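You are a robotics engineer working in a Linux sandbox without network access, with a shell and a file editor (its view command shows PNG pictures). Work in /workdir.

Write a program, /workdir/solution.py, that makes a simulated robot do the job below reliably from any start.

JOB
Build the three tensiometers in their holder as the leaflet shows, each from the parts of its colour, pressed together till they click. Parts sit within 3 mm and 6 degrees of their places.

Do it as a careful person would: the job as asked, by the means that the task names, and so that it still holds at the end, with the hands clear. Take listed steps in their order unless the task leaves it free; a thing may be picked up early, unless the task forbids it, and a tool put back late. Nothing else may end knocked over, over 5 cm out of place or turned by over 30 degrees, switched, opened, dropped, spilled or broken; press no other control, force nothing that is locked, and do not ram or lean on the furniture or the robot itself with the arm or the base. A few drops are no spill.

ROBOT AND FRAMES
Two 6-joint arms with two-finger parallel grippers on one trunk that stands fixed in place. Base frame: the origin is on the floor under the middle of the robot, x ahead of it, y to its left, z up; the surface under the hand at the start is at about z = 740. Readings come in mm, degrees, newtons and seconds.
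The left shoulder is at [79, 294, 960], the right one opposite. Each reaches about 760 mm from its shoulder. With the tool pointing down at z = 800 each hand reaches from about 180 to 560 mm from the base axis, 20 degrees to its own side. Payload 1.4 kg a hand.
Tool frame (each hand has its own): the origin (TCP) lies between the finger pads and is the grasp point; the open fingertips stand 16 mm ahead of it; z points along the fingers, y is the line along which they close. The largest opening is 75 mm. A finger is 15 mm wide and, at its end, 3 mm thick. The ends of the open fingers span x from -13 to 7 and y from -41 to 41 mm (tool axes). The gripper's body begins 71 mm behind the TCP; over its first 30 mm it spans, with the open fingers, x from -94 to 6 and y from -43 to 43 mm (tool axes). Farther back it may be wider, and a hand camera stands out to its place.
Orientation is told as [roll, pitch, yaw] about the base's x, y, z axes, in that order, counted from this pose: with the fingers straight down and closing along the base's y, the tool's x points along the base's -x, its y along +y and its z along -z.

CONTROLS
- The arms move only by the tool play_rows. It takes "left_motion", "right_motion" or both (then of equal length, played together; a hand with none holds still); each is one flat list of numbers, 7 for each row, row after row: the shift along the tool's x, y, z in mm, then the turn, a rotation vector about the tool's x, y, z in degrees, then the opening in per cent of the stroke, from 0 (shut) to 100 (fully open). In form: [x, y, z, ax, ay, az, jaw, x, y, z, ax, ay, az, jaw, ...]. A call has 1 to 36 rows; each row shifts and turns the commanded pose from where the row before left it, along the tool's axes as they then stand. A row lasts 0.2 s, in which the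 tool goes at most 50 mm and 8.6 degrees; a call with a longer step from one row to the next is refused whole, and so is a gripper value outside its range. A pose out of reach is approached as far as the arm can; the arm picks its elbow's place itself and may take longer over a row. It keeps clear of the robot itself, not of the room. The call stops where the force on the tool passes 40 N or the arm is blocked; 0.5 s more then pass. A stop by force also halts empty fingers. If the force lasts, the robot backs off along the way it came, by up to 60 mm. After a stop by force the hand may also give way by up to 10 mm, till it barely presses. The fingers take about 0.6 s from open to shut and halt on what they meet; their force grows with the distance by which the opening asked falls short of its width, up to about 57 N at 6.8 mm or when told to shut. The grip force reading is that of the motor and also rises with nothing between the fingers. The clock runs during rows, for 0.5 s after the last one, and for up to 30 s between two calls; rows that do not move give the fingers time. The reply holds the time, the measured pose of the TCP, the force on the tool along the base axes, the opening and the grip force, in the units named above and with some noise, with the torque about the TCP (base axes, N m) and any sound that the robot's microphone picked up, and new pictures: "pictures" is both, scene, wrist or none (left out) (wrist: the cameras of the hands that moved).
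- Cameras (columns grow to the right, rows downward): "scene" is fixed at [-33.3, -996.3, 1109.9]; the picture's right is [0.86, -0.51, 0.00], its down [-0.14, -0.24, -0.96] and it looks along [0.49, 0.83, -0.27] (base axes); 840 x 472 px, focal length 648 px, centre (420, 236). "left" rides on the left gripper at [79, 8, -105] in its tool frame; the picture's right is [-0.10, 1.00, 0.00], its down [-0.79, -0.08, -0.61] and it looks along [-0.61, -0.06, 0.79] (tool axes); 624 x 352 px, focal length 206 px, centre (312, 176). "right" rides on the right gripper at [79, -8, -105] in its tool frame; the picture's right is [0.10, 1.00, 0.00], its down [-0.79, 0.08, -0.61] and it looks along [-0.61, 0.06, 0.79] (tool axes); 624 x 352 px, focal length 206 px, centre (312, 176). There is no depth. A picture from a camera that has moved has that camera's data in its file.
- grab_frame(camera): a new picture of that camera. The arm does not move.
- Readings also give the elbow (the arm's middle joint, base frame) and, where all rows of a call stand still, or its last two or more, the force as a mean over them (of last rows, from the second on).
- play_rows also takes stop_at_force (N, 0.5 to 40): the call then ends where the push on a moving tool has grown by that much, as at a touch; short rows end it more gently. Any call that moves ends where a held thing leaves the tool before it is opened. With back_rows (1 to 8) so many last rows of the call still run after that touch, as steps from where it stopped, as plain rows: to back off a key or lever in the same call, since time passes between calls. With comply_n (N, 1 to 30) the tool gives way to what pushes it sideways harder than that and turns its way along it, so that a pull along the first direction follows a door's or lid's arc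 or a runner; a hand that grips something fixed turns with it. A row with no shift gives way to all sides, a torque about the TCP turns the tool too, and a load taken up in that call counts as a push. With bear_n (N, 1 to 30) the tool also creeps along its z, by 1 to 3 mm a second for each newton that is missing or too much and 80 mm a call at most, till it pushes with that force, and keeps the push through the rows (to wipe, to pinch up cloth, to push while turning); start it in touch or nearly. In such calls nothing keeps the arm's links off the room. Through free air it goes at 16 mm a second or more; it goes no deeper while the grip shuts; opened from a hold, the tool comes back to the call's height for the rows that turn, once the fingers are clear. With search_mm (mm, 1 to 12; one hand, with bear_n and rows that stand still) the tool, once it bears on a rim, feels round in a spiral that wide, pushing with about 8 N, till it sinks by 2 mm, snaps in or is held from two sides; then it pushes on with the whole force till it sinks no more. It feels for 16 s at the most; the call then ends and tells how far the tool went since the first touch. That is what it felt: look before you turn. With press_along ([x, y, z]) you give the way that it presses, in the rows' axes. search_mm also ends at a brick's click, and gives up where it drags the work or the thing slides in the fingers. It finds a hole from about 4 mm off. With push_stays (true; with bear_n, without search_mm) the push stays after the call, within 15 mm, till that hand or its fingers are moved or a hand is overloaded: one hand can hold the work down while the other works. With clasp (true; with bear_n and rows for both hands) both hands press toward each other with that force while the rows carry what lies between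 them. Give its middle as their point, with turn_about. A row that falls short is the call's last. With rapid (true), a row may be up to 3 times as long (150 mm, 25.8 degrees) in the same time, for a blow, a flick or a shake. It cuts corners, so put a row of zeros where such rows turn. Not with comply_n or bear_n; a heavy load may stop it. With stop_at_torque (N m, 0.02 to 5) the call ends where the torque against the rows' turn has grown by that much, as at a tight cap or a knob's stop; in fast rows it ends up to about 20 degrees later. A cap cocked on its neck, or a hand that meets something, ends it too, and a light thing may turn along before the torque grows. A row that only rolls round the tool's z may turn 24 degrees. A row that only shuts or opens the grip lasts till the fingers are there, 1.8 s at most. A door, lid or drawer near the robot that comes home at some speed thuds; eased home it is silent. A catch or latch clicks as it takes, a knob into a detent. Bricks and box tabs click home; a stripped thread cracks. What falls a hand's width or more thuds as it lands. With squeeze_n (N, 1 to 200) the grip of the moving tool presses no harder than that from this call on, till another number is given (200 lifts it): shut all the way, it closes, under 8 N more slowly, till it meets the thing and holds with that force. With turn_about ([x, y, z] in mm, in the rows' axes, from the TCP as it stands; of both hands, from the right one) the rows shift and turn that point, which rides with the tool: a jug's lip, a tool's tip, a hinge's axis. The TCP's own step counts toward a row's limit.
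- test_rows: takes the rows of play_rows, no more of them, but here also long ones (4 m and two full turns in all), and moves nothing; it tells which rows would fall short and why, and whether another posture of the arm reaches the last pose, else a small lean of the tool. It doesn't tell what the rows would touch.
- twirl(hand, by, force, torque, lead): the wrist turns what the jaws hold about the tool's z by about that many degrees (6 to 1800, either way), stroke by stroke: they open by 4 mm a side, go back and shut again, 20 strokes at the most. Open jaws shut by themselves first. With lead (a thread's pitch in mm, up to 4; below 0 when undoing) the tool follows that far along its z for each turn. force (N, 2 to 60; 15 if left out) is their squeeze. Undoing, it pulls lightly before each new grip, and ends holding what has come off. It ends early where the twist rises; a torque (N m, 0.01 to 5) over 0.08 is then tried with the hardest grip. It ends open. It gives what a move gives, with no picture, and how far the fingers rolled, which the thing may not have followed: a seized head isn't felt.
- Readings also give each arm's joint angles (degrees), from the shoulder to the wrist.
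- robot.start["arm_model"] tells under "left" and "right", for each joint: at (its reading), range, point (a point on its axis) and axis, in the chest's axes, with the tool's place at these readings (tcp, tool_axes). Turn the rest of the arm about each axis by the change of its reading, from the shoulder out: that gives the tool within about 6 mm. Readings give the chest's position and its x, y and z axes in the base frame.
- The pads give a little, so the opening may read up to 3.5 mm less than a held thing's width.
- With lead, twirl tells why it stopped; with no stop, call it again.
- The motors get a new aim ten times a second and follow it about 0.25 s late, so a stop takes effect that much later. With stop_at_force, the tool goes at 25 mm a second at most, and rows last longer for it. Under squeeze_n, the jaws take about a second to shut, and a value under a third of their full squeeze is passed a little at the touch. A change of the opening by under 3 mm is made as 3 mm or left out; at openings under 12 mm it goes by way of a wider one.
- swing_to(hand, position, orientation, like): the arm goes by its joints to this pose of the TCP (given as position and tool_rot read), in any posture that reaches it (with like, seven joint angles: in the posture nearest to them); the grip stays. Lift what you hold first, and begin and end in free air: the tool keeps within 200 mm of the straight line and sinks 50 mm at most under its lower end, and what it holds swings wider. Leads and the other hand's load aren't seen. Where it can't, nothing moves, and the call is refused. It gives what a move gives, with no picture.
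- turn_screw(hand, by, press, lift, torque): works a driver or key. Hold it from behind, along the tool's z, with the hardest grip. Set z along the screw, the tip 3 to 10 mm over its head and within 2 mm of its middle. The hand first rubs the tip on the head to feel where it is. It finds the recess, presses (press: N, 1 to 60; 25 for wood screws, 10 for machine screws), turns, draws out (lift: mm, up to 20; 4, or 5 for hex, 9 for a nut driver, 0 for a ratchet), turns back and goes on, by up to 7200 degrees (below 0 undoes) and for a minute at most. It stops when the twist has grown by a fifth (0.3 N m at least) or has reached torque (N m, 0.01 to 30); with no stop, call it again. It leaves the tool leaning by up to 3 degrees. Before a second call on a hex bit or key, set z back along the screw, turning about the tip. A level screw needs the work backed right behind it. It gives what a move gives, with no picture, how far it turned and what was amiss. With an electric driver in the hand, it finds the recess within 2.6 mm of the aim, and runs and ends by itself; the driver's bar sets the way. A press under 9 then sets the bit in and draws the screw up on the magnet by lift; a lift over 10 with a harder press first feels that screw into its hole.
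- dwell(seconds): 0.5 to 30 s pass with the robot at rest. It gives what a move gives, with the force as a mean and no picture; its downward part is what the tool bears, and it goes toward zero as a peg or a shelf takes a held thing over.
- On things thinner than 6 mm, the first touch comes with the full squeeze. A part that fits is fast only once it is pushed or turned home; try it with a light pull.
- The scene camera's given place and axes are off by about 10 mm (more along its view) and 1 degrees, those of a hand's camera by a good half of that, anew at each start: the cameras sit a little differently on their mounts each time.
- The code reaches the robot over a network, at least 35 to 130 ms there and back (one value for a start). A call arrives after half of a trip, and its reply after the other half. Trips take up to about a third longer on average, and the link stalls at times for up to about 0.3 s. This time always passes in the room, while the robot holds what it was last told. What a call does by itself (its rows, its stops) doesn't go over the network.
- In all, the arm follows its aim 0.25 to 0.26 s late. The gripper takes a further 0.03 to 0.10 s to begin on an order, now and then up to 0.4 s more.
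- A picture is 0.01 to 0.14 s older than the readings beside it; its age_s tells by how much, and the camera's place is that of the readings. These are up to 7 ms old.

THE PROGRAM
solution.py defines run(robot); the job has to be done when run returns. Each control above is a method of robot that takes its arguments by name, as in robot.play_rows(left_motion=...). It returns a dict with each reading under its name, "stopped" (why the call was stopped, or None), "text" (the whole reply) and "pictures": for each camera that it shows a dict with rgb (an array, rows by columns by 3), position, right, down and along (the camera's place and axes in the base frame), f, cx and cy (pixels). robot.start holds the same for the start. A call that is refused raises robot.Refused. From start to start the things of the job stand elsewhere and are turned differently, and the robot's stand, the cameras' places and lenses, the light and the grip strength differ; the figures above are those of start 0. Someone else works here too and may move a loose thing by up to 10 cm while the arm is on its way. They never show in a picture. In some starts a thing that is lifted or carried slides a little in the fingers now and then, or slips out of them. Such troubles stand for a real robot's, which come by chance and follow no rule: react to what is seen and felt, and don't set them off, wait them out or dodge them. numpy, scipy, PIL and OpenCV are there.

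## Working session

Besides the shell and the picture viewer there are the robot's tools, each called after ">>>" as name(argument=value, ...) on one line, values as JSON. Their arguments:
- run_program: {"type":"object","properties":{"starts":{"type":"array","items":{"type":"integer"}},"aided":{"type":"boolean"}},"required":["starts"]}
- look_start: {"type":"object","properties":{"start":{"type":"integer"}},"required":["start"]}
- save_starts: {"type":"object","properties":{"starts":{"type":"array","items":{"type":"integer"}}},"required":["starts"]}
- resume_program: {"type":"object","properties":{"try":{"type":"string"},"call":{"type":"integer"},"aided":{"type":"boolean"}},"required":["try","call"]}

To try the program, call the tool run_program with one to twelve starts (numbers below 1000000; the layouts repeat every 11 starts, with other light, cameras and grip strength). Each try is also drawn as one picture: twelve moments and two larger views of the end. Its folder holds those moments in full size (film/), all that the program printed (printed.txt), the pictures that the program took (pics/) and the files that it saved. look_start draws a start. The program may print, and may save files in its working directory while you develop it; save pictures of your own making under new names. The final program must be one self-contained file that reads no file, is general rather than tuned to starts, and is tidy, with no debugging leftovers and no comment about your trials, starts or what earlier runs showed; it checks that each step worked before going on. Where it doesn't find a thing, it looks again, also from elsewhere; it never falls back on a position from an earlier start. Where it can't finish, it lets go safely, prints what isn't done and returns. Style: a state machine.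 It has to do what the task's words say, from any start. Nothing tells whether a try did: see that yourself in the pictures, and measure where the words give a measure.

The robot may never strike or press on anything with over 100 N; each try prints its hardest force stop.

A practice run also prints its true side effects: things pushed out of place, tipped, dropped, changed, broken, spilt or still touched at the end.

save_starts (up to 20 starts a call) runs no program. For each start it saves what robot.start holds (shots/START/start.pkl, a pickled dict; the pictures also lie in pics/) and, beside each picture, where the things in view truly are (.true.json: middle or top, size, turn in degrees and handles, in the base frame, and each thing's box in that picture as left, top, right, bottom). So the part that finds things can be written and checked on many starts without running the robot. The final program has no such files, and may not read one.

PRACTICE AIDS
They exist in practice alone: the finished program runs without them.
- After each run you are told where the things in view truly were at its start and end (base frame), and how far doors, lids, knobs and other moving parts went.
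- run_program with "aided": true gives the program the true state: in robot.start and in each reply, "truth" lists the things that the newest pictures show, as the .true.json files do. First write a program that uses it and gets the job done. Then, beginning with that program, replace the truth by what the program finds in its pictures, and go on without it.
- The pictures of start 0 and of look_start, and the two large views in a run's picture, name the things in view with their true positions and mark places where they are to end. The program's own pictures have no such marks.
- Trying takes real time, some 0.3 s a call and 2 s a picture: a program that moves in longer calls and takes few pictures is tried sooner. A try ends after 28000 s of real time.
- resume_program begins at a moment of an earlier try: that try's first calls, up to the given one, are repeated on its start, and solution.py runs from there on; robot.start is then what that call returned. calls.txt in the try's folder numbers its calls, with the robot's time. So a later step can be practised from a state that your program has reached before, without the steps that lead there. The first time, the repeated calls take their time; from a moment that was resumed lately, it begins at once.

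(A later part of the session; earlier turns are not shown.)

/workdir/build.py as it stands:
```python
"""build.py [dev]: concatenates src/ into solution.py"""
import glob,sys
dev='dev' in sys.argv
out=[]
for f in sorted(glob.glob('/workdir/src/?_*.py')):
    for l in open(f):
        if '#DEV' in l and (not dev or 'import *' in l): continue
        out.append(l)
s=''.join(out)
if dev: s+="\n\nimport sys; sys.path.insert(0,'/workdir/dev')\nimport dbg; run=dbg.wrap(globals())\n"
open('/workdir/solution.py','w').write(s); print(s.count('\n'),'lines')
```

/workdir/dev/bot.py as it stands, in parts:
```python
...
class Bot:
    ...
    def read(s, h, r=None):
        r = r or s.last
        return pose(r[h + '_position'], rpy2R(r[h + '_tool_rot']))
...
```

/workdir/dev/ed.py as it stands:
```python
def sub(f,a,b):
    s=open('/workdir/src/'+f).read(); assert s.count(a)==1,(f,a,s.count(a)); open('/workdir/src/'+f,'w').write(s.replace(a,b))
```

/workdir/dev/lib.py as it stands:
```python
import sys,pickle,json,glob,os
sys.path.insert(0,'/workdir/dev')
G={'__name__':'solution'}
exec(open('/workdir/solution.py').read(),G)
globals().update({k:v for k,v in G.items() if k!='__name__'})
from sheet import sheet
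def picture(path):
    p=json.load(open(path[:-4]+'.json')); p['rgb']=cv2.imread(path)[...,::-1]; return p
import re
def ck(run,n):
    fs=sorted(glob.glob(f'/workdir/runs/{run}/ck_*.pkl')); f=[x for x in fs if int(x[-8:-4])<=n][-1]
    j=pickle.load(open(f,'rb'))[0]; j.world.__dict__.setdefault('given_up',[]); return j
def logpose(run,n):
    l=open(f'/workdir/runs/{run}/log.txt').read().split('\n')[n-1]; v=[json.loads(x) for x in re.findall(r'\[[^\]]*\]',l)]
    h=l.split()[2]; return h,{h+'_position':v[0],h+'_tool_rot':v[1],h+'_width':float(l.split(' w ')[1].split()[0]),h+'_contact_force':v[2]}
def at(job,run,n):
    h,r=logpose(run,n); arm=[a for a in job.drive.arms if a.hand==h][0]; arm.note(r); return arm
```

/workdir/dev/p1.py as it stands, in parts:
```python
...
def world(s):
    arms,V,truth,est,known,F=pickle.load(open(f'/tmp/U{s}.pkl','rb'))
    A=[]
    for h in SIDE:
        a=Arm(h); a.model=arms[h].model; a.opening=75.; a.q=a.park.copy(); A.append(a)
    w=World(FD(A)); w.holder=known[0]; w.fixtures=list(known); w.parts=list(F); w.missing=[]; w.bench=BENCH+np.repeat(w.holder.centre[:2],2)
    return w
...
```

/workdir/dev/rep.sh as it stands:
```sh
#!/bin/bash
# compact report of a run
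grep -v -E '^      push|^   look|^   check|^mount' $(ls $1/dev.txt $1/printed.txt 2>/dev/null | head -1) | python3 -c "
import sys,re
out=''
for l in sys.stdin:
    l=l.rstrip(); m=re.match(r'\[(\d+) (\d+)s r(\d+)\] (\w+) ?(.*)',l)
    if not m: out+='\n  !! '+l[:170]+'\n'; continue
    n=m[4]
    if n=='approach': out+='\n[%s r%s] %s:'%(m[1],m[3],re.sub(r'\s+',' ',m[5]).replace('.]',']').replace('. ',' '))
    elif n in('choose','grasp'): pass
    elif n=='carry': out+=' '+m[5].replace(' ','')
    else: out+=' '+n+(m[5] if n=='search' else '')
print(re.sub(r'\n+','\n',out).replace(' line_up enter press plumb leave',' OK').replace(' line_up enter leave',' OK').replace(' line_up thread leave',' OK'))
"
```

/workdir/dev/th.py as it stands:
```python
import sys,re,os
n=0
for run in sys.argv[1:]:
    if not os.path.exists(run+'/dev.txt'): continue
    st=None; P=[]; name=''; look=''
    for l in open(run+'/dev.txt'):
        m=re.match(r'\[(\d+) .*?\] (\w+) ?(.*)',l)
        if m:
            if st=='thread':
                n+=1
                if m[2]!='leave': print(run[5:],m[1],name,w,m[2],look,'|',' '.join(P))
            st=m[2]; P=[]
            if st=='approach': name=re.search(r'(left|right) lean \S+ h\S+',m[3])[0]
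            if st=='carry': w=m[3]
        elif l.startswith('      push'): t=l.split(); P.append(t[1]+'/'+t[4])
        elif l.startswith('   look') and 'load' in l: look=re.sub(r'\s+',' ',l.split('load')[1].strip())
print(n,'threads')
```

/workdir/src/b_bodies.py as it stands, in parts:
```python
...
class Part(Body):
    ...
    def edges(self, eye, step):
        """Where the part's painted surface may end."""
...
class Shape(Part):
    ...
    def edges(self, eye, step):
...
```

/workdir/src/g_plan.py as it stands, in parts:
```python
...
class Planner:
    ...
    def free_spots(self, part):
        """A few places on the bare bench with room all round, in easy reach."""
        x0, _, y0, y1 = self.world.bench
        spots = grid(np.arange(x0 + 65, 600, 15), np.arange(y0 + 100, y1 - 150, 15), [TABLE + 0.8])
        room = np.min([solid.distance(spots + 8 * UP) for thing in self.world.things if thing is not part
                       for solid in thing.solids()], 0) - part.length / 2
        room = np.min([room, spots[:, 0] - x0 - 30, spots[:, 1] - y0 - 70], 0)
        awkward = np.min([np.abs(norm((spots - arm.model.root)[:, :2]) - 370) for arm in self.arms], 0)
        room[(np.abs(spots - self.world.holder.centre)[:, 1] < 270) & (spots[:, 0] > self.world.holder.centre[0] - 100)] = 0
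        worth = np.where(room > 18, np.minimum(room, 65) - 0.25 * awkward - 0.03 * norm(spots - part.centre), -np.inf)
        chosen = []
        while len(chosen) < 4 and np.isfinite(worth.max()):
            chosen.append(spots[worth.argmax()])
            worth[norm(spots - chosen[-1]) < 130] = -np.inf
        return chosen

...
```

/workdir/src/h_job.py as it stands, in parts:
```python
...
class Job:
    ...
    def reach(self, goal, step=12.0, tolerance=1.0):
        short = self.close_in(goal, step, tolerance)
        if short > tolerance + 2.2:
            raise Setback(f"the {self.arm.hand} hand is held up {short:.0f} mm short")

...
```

>>> run_program(starts=[94,95,96,97,98,99,100,101,102,103,104])

```text
start 94: the program ran to its end; ended at 1151 s after 597 calls; force stops 0; side effects: none; picture: runs/053_start94/film.png
truly, at the start (base frame, mm): ceramic cup middle [393.0, 241.0, 778.0], turned 160.0 degrees; drip collar middle [436.0, -363.0, 746.0], turned 142.0 degrees; ceramic cup middle [429.0, -120.0, 752.0], turned 109.0 degrees; drip collar middle [374.0, 51.0, 746.0], turned -5.0 degrees; ceramic cup middle [361.0, 161.0, 778.0], turned -146.0 degrees; drip collar middle [361.0, -143.0, 746.0], turned 152.0 degrees; shaft middle [422.0, -72.0, 751.0], turned -47.0 degrees; sight tube middle [450.0, -559.0, 765.0], turned 2.0 degrees; vacuum gauge middle [470.0, -265.0, 757.0], turned 134.0 degrees; shaft middle [623.0, 62.0, 807.0], turned -106.0 degrees; sight tube middle [493.0, -707.0, 753.0], turned 34.0 degrees; vacuum gauge middle [654.0, -329.0, 757.0], turned 130.0 degrees; shaft middle [646.0, 141.0, 827.0], turned -106.0 degrees; sight tube middle [423.0, -499.0, 759.0], turned -169.0 degrees; vacuum gauge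 middle [649.0, -184.0, 757.0], turned -114.0 degrees; cup rack middle [580.0, 74.0, 757.0], turned -106.0 degrees
truly, at the end (base frame, mm): ceramic cup middle [565.0, -115.0, 790.0], turned 130.0 degrees; drip collar middle [565.0, -210.0, 842.0], turned 172.0 degrees; ceramic cup middle [565.0, -210.0, 790.0], turned 128.0 degrees; drip collar middle [564.0, -305.0, 842.0], turned -56.0 degrees; ceramic cup middle [564.0, -305.0, 790.0], turned 154.0 degrees; drip collar middle [565.0, -116.0, 842.0], turned 142.0 degrees; shaft middle [565.0, -115.0, 853.0], turned 128.0 degrees; sight tube middle [565.0, -115.0, 906.0], turned -152.0 degrees; vacuum gauge middle [565.0, -115.0, 942.0], turned 143.0 degrees; shaft middle [565.0, -210.0, 873.0], turned -137.0 degrees; sight tube middle [565.0, -210.0, 946.0], turned 151.0 degrees; vacuum gauge middle [565.0, -210.0, 982.0], turned 140.0 degrees; shaft middle [564.0, -305.0, 893.0], turned -126.0 degrees; sight tube middle [564.0, -305.0, 986.0], turned 161.0 degrees; vacuum gauge middle [564.0, -305.0, 1022.0], turned -95.0 degrees; peg board middle [503.0, -535.0, 750.0], turned -90.0 degrees
END real 1268 calls 597

start 95: the program ran to its end; ended at 1326 s after 650 calls; force stops 0; side effects: none; picture: runs/053_start95/film.png
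truly, at the start (base frame, mm): ceramic cup middle [480.0, 313.0, 790.0], turned 64.0 degrees; drip collar middle [330.0, -48.0, 746.0], turned 106.0 degrees; ceramic cup middle [287.0, 114.0, 778.0], turned -51.0 degrees; drip collar middle [425.0, -58.0, 746.0], turned 167.0 degrees; ceramic cup middle [493.0, 457.0, 752.0], turned 174.0 degrees; drip collar middle [591.0, 17.0, 746.0], turned -68.0 degrees; shaft middle [598.0, 91.0, 751.0], turned -95.0 degrees; sight tube middle [564.0, -247.0, 753.0], turned -107.0 degrees; vacuum gauge middle [311.0, -423.0, 757.0], turned -126.0 degrees; shaft middle [519.0, 276.0, 807.0], turned -101.0 degrees; sight tube middle [351.0, -117.0, 753.0], turned 117.0 degrees; vacuum gauge middle [450.0, -239.0, 760.0], turned 176.0 degrees; shaft middle [534.0, 357.0, 827.0], turned -101.0 degrees; sight tube middle [516.0, -385.0, 765.0], turned -52.0 degrees; vacuum gauge middle [339.0, -321.0, 757.0], turned -95.0 degrees; cup rack middle [475.0, 285.0, 757.0], turned -101.0 degrees
truly, at the end (base frame, mm): ceramic cup middle [515.0, 35.0, 790.0], turned 34.0 degrees; drip collar middle [514.0, -155.0, 842.0], turned 85.0 degrees; ceramic cup middle [515.0, -59.0, 790.0], turned -81.0 degrees; drip collar middle [515.0, -59.0, 842.0], turned 157.0 degrees; ceramic cup middle [515.0, -155.0, 790.0], turned 47.0 degrees; drip collar middle [515.0, 34.0, 842.0], turned -87.0 degrees; shaft middle [515.0, 35.0, 853.0], turned 118.0 degrees; sight tube middle [515.0, 35.0, 906.0], turned -137.0 degrees; vacuum gauge middle [515.0, 35.0, 942.0], turned -25.0 degrees; shaft middle [515.0, -59.0, 873.0], turned -141.0 degrees; sight tube middle [515.0, -59.0, 946.0], turned -29.0 degrees; vacuum gauge middle [515.0, -59.0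, 982.0], turned 69.0 degrees; shaft middle [515.0, -155.0, 893.0], turned -149.0 degrees; sight tube middle [515.0, -155.0, 986.0], turned 105.0 degrees; vacuum gauge middle [515.0, -155.0, 1022.0], turned -45.0 degrees; cup rack middle [475.0, 285.0, 757.0], turned -101.0 degrees
END real 1503 calls 650

start 96: the program ran to its end; ended at 1048 s after 553 calls; force stops 0; side effects: none; picture: runs/053_start96/film.png
truly, at the start (base frame, mm): ceramic cup middle [386.0, 68.0, 778.0], turned 76.0 degrees; drip collar middle [342.0, 133.0, 746.0], turned 35.0 degrees; ceramic cup middle [588.0, 37.0, 778.0], turned 5.0 degrees; drip collar middle [598.0, -57.0, 746.0], turned 48.0 degrees; ceramic cup middle [462.0, 334.0, 778.0], turned 172.0 degrees; drip collar middle [640.0, -379.0, 746.0], turned 79.0 degrees; shaft middle [525.0, 389.0, 751.0], turned 34.0 degrees; sight tube middle [263.0, -445.0, 753.0], turned -165.0 degrees; vacuum gauge middle [592.0, -295.0, 757.0], turned -83.0 degrees; shaft middle [633.0, 278.0, 807.0], turned -62.0 degrees; sight tube middle [339.0, -506.0, 753.0], turned 168.0 degrees; vacuum gauge middle [450.0, -418.0, 769.0], turned -168.0 degrees; shaft middle [595.0, 351.0, 827.0], turned -62.0 degrees; sight tube middle [344.0, -556.0, 753.0], turned -96.0 degrees; vacuum gauge middle [394.0, -106.0, 757.0], turned -87.0 degrees; peg board middle [460.0, -425.0, 750.0], turned -90.0 degrees
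truly, at the end (base frame, mm): ceramic cup middle [515.0, -15.0, 790.0], turned 55.0 degrees; drip collar middle [515.0, -15.0, 842.0], turned -16.0 degrees; ceramic cup middle [515.0, -110.0, 790.0], turned -4.0 degrees; drip collar middle [514.0, -205.0, 842.0], turned 67.0 degrees; ceramic cup middle [515.0, -205.0, 790.0], turned 102.0 degrees; drip collar middle [516.0, -109.0, 842.0], turned 110.0 degrees; shaft middle [515.0, -15.0, 853.0], turned 179.0 degrees; sight tube middle [515.0, -15.0, 906.0], turned -19.0 degrees; vacuum gauge middle [515.0, -15.0, 942.0], turned -53.0 degrees; shaft middle [515.0, -110.0, 873.0], turned -99.0 degrees; sight tube middle [515.0, -110.0, 946.0], turned -28.0 degrees; vacuum gauge middle [515.0, -110.0, 982.0], turned -127.0 degrees; shaft middle [515.0, -205.0, 893.0], turned -124.0 degrees; sight tube middle [515.0, -205.0, 986.0], turned -171.0 degrees; vacuum gauge middle [515.0, -205.0, 1022.0], turned -107.0 degrees; peg board middle [460.0, -425.0, 750.0], turned -90.0 degrees
END real 1158 calls 553

start 97: the program ran to its end; ended at 1122 s after 597 calls; force stops 0; side effects: none; picture: runs/053_start97/film.png
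truly, at the start (base frame, mm): ceramic cup middle [580.0, 71.0, 778.0], turned -75.0 degrees; drip collar middle [302.0, -256.0, 746.0], turned -1.0 degrees; ceramic cup middle [278.0, 44.0, 778.0], turned 129.0 degrees; drip collar middle [293.0, -353.0, 746.0], turned -115.0 degrees; ceramic cup middle [570.0, 212.0, 778.0], turned -163.0 degrees; drip collar middle [315.0, -40.0, 746.0], turned -49.0 degrees; shaft middle [282.0, -173.0, 751.0], turned 122.0 degrees; sight tube middle [427.0, -239.0, 753.0], turned -2.0 degrees; vacuum gauge middle [348.0, -562.0, 757.0], turned 103.0 degrees; shaft middle [453.0, 143.0, 807.0], turned -106.0 degrees; sight tube middle [381.0, -211.0, 753.0], turned -110.0 degrees; vacuum gauge middle [519.0, -629.0, 757.0], turned -170.0 degrees; shaft middle [476.0, 221.0, 827.0], turned -106.0 degrees; sight tube middle [340.0, -424.0, 753.0], turned -28.0 degrees; vacuum gauge middle [433.0, -309.0, 757.0], turned 65.0 degrees; cup rack middle [410.0, 155.0, 757.0], turned -106.0 degrees
truly, at the end (base frame, mm): ceramic cup middle [515.0, -65.0, 790.0], turned -106.0 degrees; drip collar middle [515.0, -160.0, 842.0], turned -30.0 degrees; ceramic cup middle [515.0, -160.0, 790.0], turned 90.0 degrees; drip collar middle [515.0, -255.0, 842.0], turned -44.0 degrees; ceramic cup middle [515.0, -255.0, 790.0], turned 145.0 degrees; drip collar middle [515.0, -66.0, 842.0], turned -71.0 degrees; shaft middle [515.0, -65.0, 853.0], turned 148.0 degrees; sight tube middle [515.0, -65.0, 906.0], turned -145.0 degrees; vacuum gauge middle [515.0, -65.0, 942.0], turned 173.0 degrees; shaft middle [515.0, -160.0, 873.0], turned -135.0 degrees; sight tube middle [515.0, -160.0, 946.0], turned -160.0 degrees; vacuum gauge middle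 [515.0, -160.0, 982.0], turned -120.0 degrees; shaft middle [515.0, -255.0, 893.0], turned -157.0 degrees; sight tube middle [515.0, -255.0, 986.0], turned 73.0 degrees; vacuum gauge middle [515.0, -255.0, 1022.0], turned 35.0 degrees; cup rack middle [410.0, 155.0, 757.0], turned -106.0 degrees
END real 1269 calls 597

start 98: the program ran to its end; ended at 1451 s after 743 calls; force stops 0; side effects: none; picture: runs/053_start98/film.png
truly, at the start (base frame, mm): ceramic cup middle [671.0, 76.0, 778.0], turned 80.0 degrees; drip collar middle [410.0, -185.0, 746.0], turned -134.0 degrees; ceramic cup middle [549.0, -218.0, 752.0], turned 6.0 degrees; drip collar middle [531.0, -160.0, 746.0], turned -90.0 degrees; ceramic cup middle [555.0, 318.0, 778.0], turned 45.0 degrees; drip collar middle [459.0, 12.0, 746.0], turned 11.0 degrees; shaft middle [418.0, 338.0, 751.0], turned -178.0 degrees; sight tube middle [683.0, -485.0, 753.0], turned 145.0 degrees; vacuum gauge middle [389.0, -216.0, 757.0], turned 160.0 degrees; shaft middle [525.0, 195.0, 807.0], turned -102.0 degrees; sight tube middle [680.0, -357.0, 753.0], turned 90.0 degrees; vacuum gauge middle [457.0, -487.0, 757.0], turned 64.0 degrees; shaft middle [542.0, 275.0, 827.0], turned -102.0 degrees; sight tube middle [465.0, -259.0, 753.0], turned 134.0 degrees; vacuum gauge middle [411.0, -366.0, 757.0], turned -4.0 degrees; cup rack middle [481.0, 204.0, 757.0], turned -102.0 degrees
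truly, at the end (base frame, mm): ceramic cup middle [615.0, -15.0, 790.0], turned 70.0 degrees; drip collar middle [615.0, -206.0, 842.0], turned -175.0 degrees; ceramic cup middle [615.0, -110.0, 790.0], turned -77.0 degrees; drip collar middle [614.0, -110.0, 842.0], turned -71.0 degrees; ceramic cup middle [615.0, -205.0, 790.0], turned 33.0 degrees; drip collar middle [615.0, -15.0, 842.0], turned 1.0 degrees; shaft middle [615.0, -15.0, 853.0], turned -168.0 degrees; sight tube middle [615.0, -15.0, 906.0], turned 153.0 degrees; vacuum gauge middle [615.0, -15.0, 942.0], turned -117.0 degrees; shaft middle [615.0, -110.0, 873.0], turned -133.0 degrees; sight tube middle [615.0, -110.0, 946.0], turned -169.0 degrees; vacuum gauge middle [615.0, -110.0, 982.0], turned 84.0 degrees; shaft middle [615.0, -205.0, 893.0], turned -154.0 degrees; sight tube middle [615.0, -205.0, 986.0], turned 179.0 degrees; vacuum gauge middle [615.0, -205.0, 1022.0], turned 106.0 degrees; cup rack middle [481.0, 204.0, 757.0], turned -102.0 degrees
END real 1576 calls 743

start 99: the program ran to its end; ended at 1138 s after 593 calls; force stops 0; side effects: none; picture: runs/053_start99/film.png
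truly, at the start (base frame, mm): ceramic cup middle [363.0, 219.0, 778.0], turned -122.0 degrees; drip collar middle [601.0, 85.0, 746.0], turned -52.0 degrees; ceramic cup middle [307.0, -184.0, 778.0], turned 151.0 degrees; drip collar middle [587.0, -34.0, 746.0], turned 60.0 degrees; ceramic cup middle [432.0, 0.0, 778.0], turned -153.0 degrees; drip collar middle [599.0, -125.0, 746.0], turned -23.0 degrees; shaft middle [395.0, 75.0, 751.0], turned 113.0 degrees; sight tube middle [509.0, -596.0, 753.0], turned -67.0 degrees; vacuum gauge middle [613.0, -453.0, 769.0], turned 40.0 degrees; shaft middle [505.0, 205.0, 807.0], turned -90.0 degrees; sight tube middle [423.0, -154.0, 753.0], turned 43.0 degrees; vacuum gauge middle [341.0, -510.0, 757.0], turned 70.0 degrees; shaft middle [505.0, 287.0, 827.0], turned -90.0 degrees; sight tube middle [334.0, -304.0, 753.0], turned -86.0 degrees; vacuum gauge middle [413.0, -230.0, 757.0], turned -9.0 degrees; cup rack middle [460.0, 205.0, 757.0], turned -90.0 degrees
truly, at the end (base frame, mm): ceramic cup middle [515.0, -15.0, 790.0], turned -152.0 degrees; drip collar middle [515.0, -111.0, 842.0], turned -102.0 degrees; ceramic cup middle [515.0, -110.0, 790.0], turned 177.0 degrees; drip collar middle [515.0, -15.0, 842.0], turned 90.0 degrees; ceramic cup middle [515.0, -205.0, 790.0], turned 176.0 degrees; drip collar middle [515.0, -205.0, 842.0], turned -24.0 degrees; shaft middle [515.0, -15.0, 853.0], turned 119.0 degrees; sight tube middle [515.0, -15.0, 906.0], turned 148.0 degrees; vacuum gauge middle [515.0, -15.0, 942.0], turned 60.0 degrees; shaft middle [515.0, -110.0, 873.0], turned -120.0 degrees; sight tube middle [515.0, -110.0, 946.0], turned -168.0 degrees; vacuum gauge middle [515.0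, -110.0, 982.0], turned 130.0 degrees; shaft middle [515.0, -205.0, 893.0], turned -133.0 degrees; sight tube middle [515.0, -205.0, 986.0], turned -170.0 degrees; vacuum gauge middle [515.0, -205.0, 1022.0], turned -9.0 degrees; cup rack middle [460.0, 205.0, 757.0], turned -90.0 degrees
setback: stopped in row 5 (left hand): the held thing left the tool; the commanded pose is now the measured on
END real 1254 calls 593

start 100: the program ran to its end; ended at 1024 s after 532 calls; force stops 0; side effects: none; picture: runs/053_start100/film.png
truly, at the start (base frame, mm): ceramic cup middle [487.0, 44.0, 778.0], turned 62.0 degrees; drip collar middle [301.0, 23.0, 746.0], turned 11.0 degrees; ceramic cup middle [550.0, 353.0, 778.0], turned -140.0 degrees; drip collar middle [578.0, -290.0, 746.0], turned -93.0 degrees; ceramic cup middle [335.0, 32.0, 778.0], turned 125.0 degrees; drip collar middle [393.0, -143.0, 746.0], turned -31.0 degrees; shaft middle [444.0, -136.0, 751.0], turned -173.0 degrees; sight tube middle [575.0, -485.0, 753.0], turned 102.0 degrees; vacuum gauge middle [357.0, -571.0, 757.0], turned -76.0 degrees; shaft middle [535.0, 193.0, 807.0], turned -97.0 degrees; sight tube middle [410.0, -246.0, 753.0], turned 31.0 degrees; vacuum gauge middle [569.0, -197.0, 757.0], turned 155.0 degrees; shaft middle [545.0, 274.0, 827.0], turned -97.0 degrees; sight tube middle [358.0, -364.0, 753.0], turned -112.0 degrees; vacuum gauge middle [283.0, -340.0, 757.0], turned -113.0 degrees; cup rack middle [491.0, 199.0, 757.0], turned -97.0 degrees
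truly, at the end (base frame, mm): ceramic cup middle [515.0, -15.0, 790.0], turned 72.0 degrees; drip collar middle [514.0, -16.0, 842.0], turned -29.0 degrees; ceramic cup middle [515.0, -110.0, 790.0], turned 170.0 degrees; drip collar middle [514.0, -110.0, 842.0], turned -74.0 degrees; ceramic cup middle [515.0, -205.0, 790.0], turned 85.0 degrees; drip collar middle [515.0, -205.0, 842.0], turned -51.0 degrees; shaft middle [515.0, -15.0, 853.0], turned -97.0 degrees; sight tube middle [515.0, -15.0, 906.0], turned -149.0 degrees; vacuum gauge middle [515.0, -15.0, 942.0], turned -5.0 degrees; shaft middle [515.0, -110.0, 873.0], turned -127.0 degrees; sight tube middle [515.0, -110.0, 946.0], turned -147.0 degrees; vacuum gauge middle [515.0, -110.0, 982.0], turned 174.0 degrees; shaft middle [515.0, -205.0, 893.0], turned -138.0 degrees; sight tube middle [515.0, -205.0, 986.0], turned -170.0 degrees; vacuum gauge middle [515.0, -205.0, 1022.0], turned -153.0 degrees; peg board middle [460.0, -425.0, 750.0], turned -90.0 degrees
END real 1129 calls 532

start 101: the program ran to its end; ended at 1037 s after 551 calls; force stops 0; side effects: none; picture: runs/053_start101/film.png
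truly, at the start (base frame, mm): ceramic cup middle [345.0, -113.0, 752.0], turned -173.0 degrees; drip collar middle [362.0, -171.0, 746.0], turned -73.0 degrees; ceramic cup middle [375.0, -308.0, 752.0], turned -50.0 degrees; drip collar middle [371.0, 48.0, 746.0], turned 51.0 degrees; ceramic cup middle [375.0, -71.0, 778.0], turned 78.0 degrees; drip collar middle [390.0, -398.0, 746.0], turned 135.0 degrees; shaft middle [490.0, -197.0, 751.0], turned -131.0 degrees; sight tube middle [683.0, -318.0, 753.0], turned 175.0 degrees; vacuum gauge middle [440.0, -284.0, 757.0], turned -142.0 degrees; shaft middle [591.0, 81.0, 807.0], turned -115.0 degrees; sight tube middle [636.0, -245.0, 753.0], turned 30.0 degrees; vacuum gauge middle [496.0, -586.0, 769.0], turned -31.0 degrees; shaft middle [625.0, 156.0, 827.0], turned -115.0 degrees; sight tube middle [427.0, -401.0, 753.0], turned -172.0 degrees; vacuum gauge middle [512.0, -362.0, 760.0], turned -33.0 degrees; cup rack middle [550.0, 100.0, 757.0], turned -115.0 degrees
truly, at the end (base frame, mm): ceramic cup middle [565.0, -115.0, 790.0], turned 25.0 degrees; drip collar middle [565.0, -210.0, 842.0], turned -83.0 degrees; ceramic cup middle [565.0, -210.0, 790.0], turned 92.0 degrees; drip collar middle [565.0, -305.0, 842.0], turned 2.0 degrees; ceramic cup middle [565.0, -305.0, 790.0], turned 39.0 degrees; drip collar middle [565.0, -115.0, 842.0], turned 164.0 degrees; shaft middle [565.0, -115.0, 853.0], turned 152.0 degrees; sight tube middle [565.0, -115.0, 906.0], turned -141.0 degrees; vacuum gauge middle [565.0, -115.0, 942.0], turned 167.0 degrees; shaft middle [565.0, -210.0, 873.0], turned -134.0 degrees; sight tube middle [565.0, -210.0, 946.0], turned -177.0 degrees; vacuum gauge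 middle [565.0, -210.0, 982.0], turned 19.0 degrees; shaft middle [565.0, -305.0, 893.0], turned -164.0 degrees; sight tube middle [565.0, -305.0, 986.0], turned -178.0 degrees; vacuum gauge middle [565.0, -305.0, 1022.0], turned 103.0 degrees; peg board middle [518.0, -566.0, 750.0], turned -96.0 degrees
END real 1204 calls 551

start 102: the program ran to its end; ended at 1015 s after 527 calls; force stops 0; side effects: none; picture: runs/053_start102/film.png
truly, at the start (base frame, mm): ceramic cup middle [345.0, 353.0, 778.0], turned 119.0 degrees; drip collar middle [324.0, 111.0, 746.0], turned -93.0 degrees; ceramic cup middle [484.0, 236.0, 790.0], turned 36.0 degrees; drip collar middle [364.0, -73.0, 746.0], turned -48.0 degrees; ceramic cup middle [473.0, -153.0, 790.0], turned -166.0 degrees; drip collar middle [410.0, -274.0, 746.0], turned 68.0 degrees; shaft middle [423.0, -23.0, 751.0], turned 155.0 degrees; sight tube middle [314.0, -366.0, 753.0], turned -142.0 degrees; vacuum gauge middle [352.0, -170.0, 757.0], turned 142.0 degrees; shaft middle [536.0, 251.0, 807.0], turned -87.0 degrees; sight tube middle [302.0, -442.0, 753.0], turned -150.0 degrees; vacuum gauge middle [572.0, -344.0, 757.0], turned -161.0 degrees; shaft middle [531.0, 333.0, 827.0], turned -87.0 degrees; sight tube middle [593.0, -193.0, 753.0], turned 101.0 degrees; vacuum gauge middle [437.0, -406.0, 769.0], turned 143.0 degrees; cup rack middle [491.0, 249.0, 757.0], turned -87.0 degrees
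truly, at the end (base frame, mm): ceramic cup middle [515.0, -15.0, 790.0], turned 79.0 degrees; drip collar middle [515.0, -16.0, 842.0], turned -123.0 degrees; ceramic cup middle [514.0, -110.0, 790.0], turned 6.0 degrees; drip collar middle [514.0, -110.0, 842.0], turned -68.0 degrees; ceramic cup middle [515.0, -205.0, 790.0], turned -177.0 degrees; drip collar middle [515.0, -205.0, 842.0], turned 79.0 degrees; shaft middle [515.0, -15.0, 853.0], turned 148.0 degrees; sight tube middle [515.0, -15.0, 906.0], turned -150.0 degrees; vacuum gauge middle [515.0, -15.0, 942.0], turned 152.0 degrees; shaft middle [514.0, -110.0, 873.0], turned -123.0 degrees; sight tube middle [514.0, -110.0, 946.0], turned -162.0 degrees; vacuum gauge middle [514.0, -110.0, 982.0], turned -130.0 degrees; shaft middle [515.0, -205.0, 893.0], turned -137.0 degrees; sight tube middle [515.0, -205.0, 986.0], turned -177.0 degrees; vacuum gauge middle [515.0, -205.0, 1022.0], turned 174.0 degrees; cup rack middle [491.0, 249.0, 757.0], turned -87.0 degrees
END real 1088 calls 527

start 103: the program ran to its end; ended at 2906 s after 1130 calls; force stops 0; side effects: none; picture: runs/053_start103/film.png
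truly, at the start (base frame, mm): ceramic cup middle [308.0, 229.0, 778.0], turned 3.0 degrees; drip collar middle [403.0, -103.0, 746.0], turned -21.0 degrees; ceramic cup middle [498.0, 54.0, 790.0], turned 87.0 degrees; drip collar middle [614.0, -101.0, 746.0], turned 172.0 degrees; drip collar middle [416.0, -37.0, 746.0], turned -7.0 degrees; shaft middle [367.0, 151.0, 751.0], turned 153.0 degrees; sight tube middle [564.0, -308.0, 753.0], turned 13.0 degrees; vacuum gauge middle [284.0, -221.0, 757.0], turned 45.0 degrees; shaft middle [499.0, 170.0, 807.0], turned -81.0 degrees; sight tube middle [564.0, -473.0, 753.0], turned -60.0 degrees; vacuum gauge middle [373.0, -430.0, 769.0], turned -179.0 degrees; shaft middle [486.0, 251.0, 827.0], turned -81.0 degrees; sight tube middle [491.0, -459.0, 753.0], turned 85.0 degrees; vacuum gauge middle [365.0, -260.0, 757.0], turned 6.0 degrees; peg board middle [390.0, -450.0, 750.0], turned -107.0 degrees; cup rack middle [454.0, 163.0, 757.0], turned -81.0 degrees
truly, at the end (base frame, mm): ceramic cup middle [515.0, -15.0, 790.0], turned -27.0 degrees; drip collar middle [514.0, -15.0, 842.0], turned -21.0 degrees; ceramic cup middle [515.0, -110.0, 790.0], turned 57.0 degrees; drip collar middle [515.0, -204.0, 842.0], turned 174.0 degrees; ceramic cup middle [515.0, -205.0, 790.0], turned -159.0 degrees; drip collar middle [514.0, -110.0, 842.0], turned -20.0 degrees; shaft middle [515.0, -15.0, 853.0], turned 143.0 degrees; sight tube middle [515.0, -15.0, 906.0], turned 162.0 degrees; vacuum gauge middle [515.0, -15.0, 942.0], turned 86.0 degrees; shaft middle [515.0, -110.0, 873.0], turned -102.0 degrees; sight tube middle [515.0, -110.0, 946.0], turned 129.0 degrees; vacuum gauge middle [515.0, -110.0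, 982.0], turned -128.0 degrees; shaft middle [515.0, -205.0, 893.0], turned -120.0 degrees; sight tube middle [184.0, -64.0, 59.0], turned -121.0 degrees; vacuum gauge middle [365.0, -260.0, 757.0], turned 6.0 degrees; peg board middle [390.0, -450.0, 750.0], turned -107.0 degrees
setback: stopped in row 5 (left hand): the held thing left the tool; the commanded pose is now the measured on
   HEARD thud, thud
setback: stopped in row 4 (left hand): the held thing left the tool; the commanded pose is now the measured on
not done: the blue tensiometer's tube
not done: the blue tensiometer's gauge
END real 3123 calls 1130

start 104: the program ran to its end; ended at 1134 s after 595 calls; force stops 0; side effects: none; picture: runs/053_start104/film.png
truly, at the start (base frame, mm): ceramic cup middle [565.0, 130.0, 778.0], turned -130.0 degrees; drip collar middle [312.0, -115.0, 746.0], turned 20.0 degrees; ceramic cup middle [473.0, 79.0, 778.0], turned 175.0 degrees; drip collar middle [389.0, -56.0, 746.0], turned -132.0 degrees; ceramic cup middle [351.0, 306.0, 778.0], turned -35.0 degrees; drip collar middle [407.0, 47.0, 746.0], turned 109.0 degrees; shaft middle [460.0, 372.0, 751.0], turned 48.0 degrees; sight tube middle [356.0, -563.0, 753.0], turned 46.0 degrees; vacuum gauge middle [343.0, -494.0, 757.0], turned 100.0 degrees; shaft middle [505.0, 205.0, 807.0], turned -90.0 degrees; sight tube middle [357.0, -79.0, 753.0], turned 4.0 degrees; vacuum gauge middle [413.0, -401.0, 769.0], turned 53.0 degrees; shaft middle [505.0, 287.0, 827.0], turned -90.0 degrees; sight tube middle [340.0, -325.0, 753.0], turned -152.0 degrees; vacuum gauge middle [573.0, -332.0, 757.0], turned -133.0 degrees; cup rack middle [460.0, 205.0, 757.0], turned -90.0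 degrees
truly, at the end (base frame, mm): ceramic cup middle [514.0, -15.0, 790.0], turned -150.0 degrees; drip collar middle [515.0, -15.0, 842.0], turned 9.0 degrees; ceramic cup middle [515.0, -110.0, 790.0], turned 165.0 degrees; drip collar middle [515.0, -205.0, 842.0], turned -154.0 degrees; ceramic cup middle [514.0, -205.0, 790.0], turned -125.0 degrees; drip collar middle [514.0, -111.0, 842.0], turned 87.0 degrees; shaft middle [514.0, -15.0, 853.0], turned 160.0 degrees; sight tube middle [514.0, -15.0, 906.0], turned 169.0 degrees; vacuum gauge middle [514.0, -15.0, 942.0], turned 169.0 degrees; shaft middle [515.0, -110.0, 873.0], turned -121.0 degrees; sight tube middle [515.0, -110.0, 946.0], turned 19.0 degrees; vacuum gauge middle [515.0, -110.0, 982.0], turned 93.0 degrees; shaft middle [514.0, -205.0, 893.0], turned -130.0 degrees; sight tube middle [514.0, -205.0, 986.0], turned 79.0 degrees; vacuum gauge middle [514.0, -205.0, 1022.0], turned -113.0 degrees; cup rack middle [460.0, 205.0, 757.0], turned -90.0 degrees
END real 1273 calls 595
```

```bash
cd /workdir; python dev/hs.py runs/053_* | head -8; python dev/th.py runs/053_*; dev/rep.sh runs/053_start103 | cut -c1-230 | sed -n '9,24p'; grep -n "left the tool" runs/053_start103/log.txt | cut -c1-200
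```

```text
cup entries 34 failed 0 stuck h 
shaft entries 34 failed 1 stuck h [7.4 7.4 7.4 7.4 7.4]
   h at entry [0.  0.8 1.7 2.2 2.4]  after [-1.9 -1.3 -0.3  1.1  2.5]
tube entries 35 failed 3 stuck h [10.1 10.2 10.3 10.8 11.3]
   h at entry [0.3 1.3 2.  2.4 2.5]  after [-1.3 -0.7 -0.1  1.3  4. ]
gauge entries 37 failed 4 stuck h [11.2 11.5 11.6 11.8 12.5]
   h at entry [0.8 1.4 2.1 2.3 2.5]  after [-1.5 -0.8 -0.3  0.8  2.3]
cup check z [-2.3 -1.6 -1.   1.9 32. ] xy [ 0.8 -0.2]
33 threads
[226 r516] blue shaft at [482 249 827] t0 left lean 60 h50 cost 3.0 open 34 -> STACK: w18.9 OK verify
[261 r575] drip collar at [ 393 -104 746] t0 right lean 30 h12 cost 0.5 open 56 -> STACK: w39.6 OK verify
[285 r620] drip collar at [407 -38 746] t0 right lean 30 h12 cost 0.6 open 56 -> STACK: w39.8 OK verify
[313 r665] drip collar at [331 15 746] t0 right lean 38 h13 cost 0.9 open 56 -> STACK: w38.4 OK verify
[339 r716] green tube at [ 551 -312 753] t91 right lean 90 h8 cost 5.3 open 40 -> STACK: w25.5 OK verify
[371 r798] orange tube at [ 548 -477 753] t90 right lean 90 h8 cost 5.7 open 33 -> STACK: w25.1 OK verify
[408 r883] blue tube at [ 476 -462 753] t90 right lean -45 h39 cost 2.1 open 40 -> [360 -92 769] t0: search['blue tube'] search_stack
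[421 r917] blue tube at [ 476 -462 753] t90 right lean -83 h8 cost 1.0 open 40 -> [315 43 754] t90: w24.6 set_down
[438 r961] blue tube at [321 41 753] t90 left lean 90 h8 cost 3.1 open 40 -> STACK: w24.6
  !! setback: stopped in row 5 (left hand): the held thing left the tool; the commanded pose is now the measured one
 recover search['blue tube'] search_stack
[456 r993] blue tube at [260 -12 753] t90 left lean 90 h8 cost 3.3 open 40 -> STACK: w25.1
  !!    HEARD thud, thud
  !! setback: stopped in row 4 (left hand): the held thing left the tool; the commanded pose is now the measured one
 recover search['blue tube'] search_stack search['blue tube'] search_stack search['blue tube'] search_stack search['blue tube'] search_stack abandon
[670 r1707] green gauge at [ 272 -221 757] t0 left lean 38 h22 cost 1.6 open 62 -> STACK: w46.9 OK verify
450:450 897.6 left 36 [355.4, 9.6, 815.0] [2.7, -12.6, -50.1] w 0.0 g 38.0 F [0.5, -0.5, -1.2]  stopped in row 5 (left hand): the held thing left the tool; the commanded pose is now the measured one
467:467 926.6 left 36 [282.6, -46.6, 816.4] [-6.5, -11.9, -37.2] w 0.0 g 40.6 F [-0.4, 1.3, 0.7] thud, thud stopped in row 4 (left hand): the held thing left the tool; the commanded pose is now the me
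```

```bash
cd /workdir; cat > dev/fs.py <<'E'
exec(open('/workdir/dev/lib.py').read())
for s in range(94,105):
    out=[]
    for n in (40,400):
        j=ck(f'053_start{s}',n); p=[p for p in j.world.parts if p.kind=='tube'][-1]
        out.append(' '.join('%d/%d'%(x-j.world.bench[0],y) for x,y,_ in j.planner.free_spots(p)))
    print(s,' | '.join(out))
E
python dev/fs.py; python - <<'E'
exec(open('/workdir/dev/ed.py').read())
sub('g_plan.py','''        """A few places on the bare bench with room all round, in easy reach."""''','''        """A few places on the bare bench with room all round, in easy reach and well in from its edges."""''')
sub('g_plan.py','np.arange(x0 + 65, 600, 15)','np.arange(x0 + 80, 600, 15)')
sub('g_plan.py','spots[:, 0] - x0 - 30, spots[:, 1] - y0 - 70]','0.6 * (spots[:, 0] - x0) - 20, spots[:, 1] - y0 - 70]')
E
python build.py dev; python dev/fs.py
```

```text
94 65/-518 80/-248 185/276 140/126 | 110/-158 95/126 95/-338 125/261
95 95/-569 140/90 95/420 230/-584 | 95/60 95/-569 95/420 230/-584
96 95/-612 185/212 110/-222 80/-27 | 95/47 170/167 110/-222 155/377
97 140/-112 80/-457 95/-682 320/322 | 95/-52 305/322 95/-682 335/157
98 110/-276 95/-96 65/-561 155/368 | 95/-126 125/-261 95/8 65/-576
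99 95/-63 140/-408 95/-633 80/-288 | 95/-63 140/-408 95/-633 80/-288
100 95/-64 110/370 80/115 80/-484 | 125/-184 80/40 110/370 95/235
101 110/157 80/-502 140/-127 65/-637 | 110/-157 95/-397 95/112 140/262
102 95/-538 80/16 95/211 80/-253 | 95/-43 95/91 95/-538 155/-253
103 80/28 80/-631 125/373 275/-586 | 125/-91 185/373 80/43 80/-631
104 140/-191 65/18 215/-611 80/-401 | 125/-191 95/-611 80/33 230/-611
2497 lines
94 80/-488 185/276 95/-233 140/126 | 125/-158 140/261 110/-338 125/126
95 140/90 140/-584 125/-194 275/-584 | 140/90 140/-584 125/-194 95/-44
96 185/212 140/-222 140/-627 110/-12 | 155/137 140/-222 155/272 125/2
97 140/-112 155/-667 95/-472 320/322 | 125/-97 305/322 335/157 155/-667
98 110/-276 110/-96 110/-651 155/368 | 125/-261 125/-126 110/8 110/-651
99 140/-408 125/-78 140/-618 95/-273 | 140/-408 125/-63 140/-618 80/71
100 125/-49 125/370 200/-634 80/-499 | 140/-169 110/40 125/370 200/-634
101 140/262 95/-487 125/127 140/-127 | 125/-187 140/262 110/-397 110/127
102 110/-523 95/16 110/196 170/-643 | 125/-58 125/76 155/-253 110/-523
103 275/-586 95/43 110/-646 140/373 | 140/-106 185/373 275/-586 95/43
104 140/-191 215/-611 80/33 80/-416 | 140/-191 140/-611 95/48 275/-611
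```

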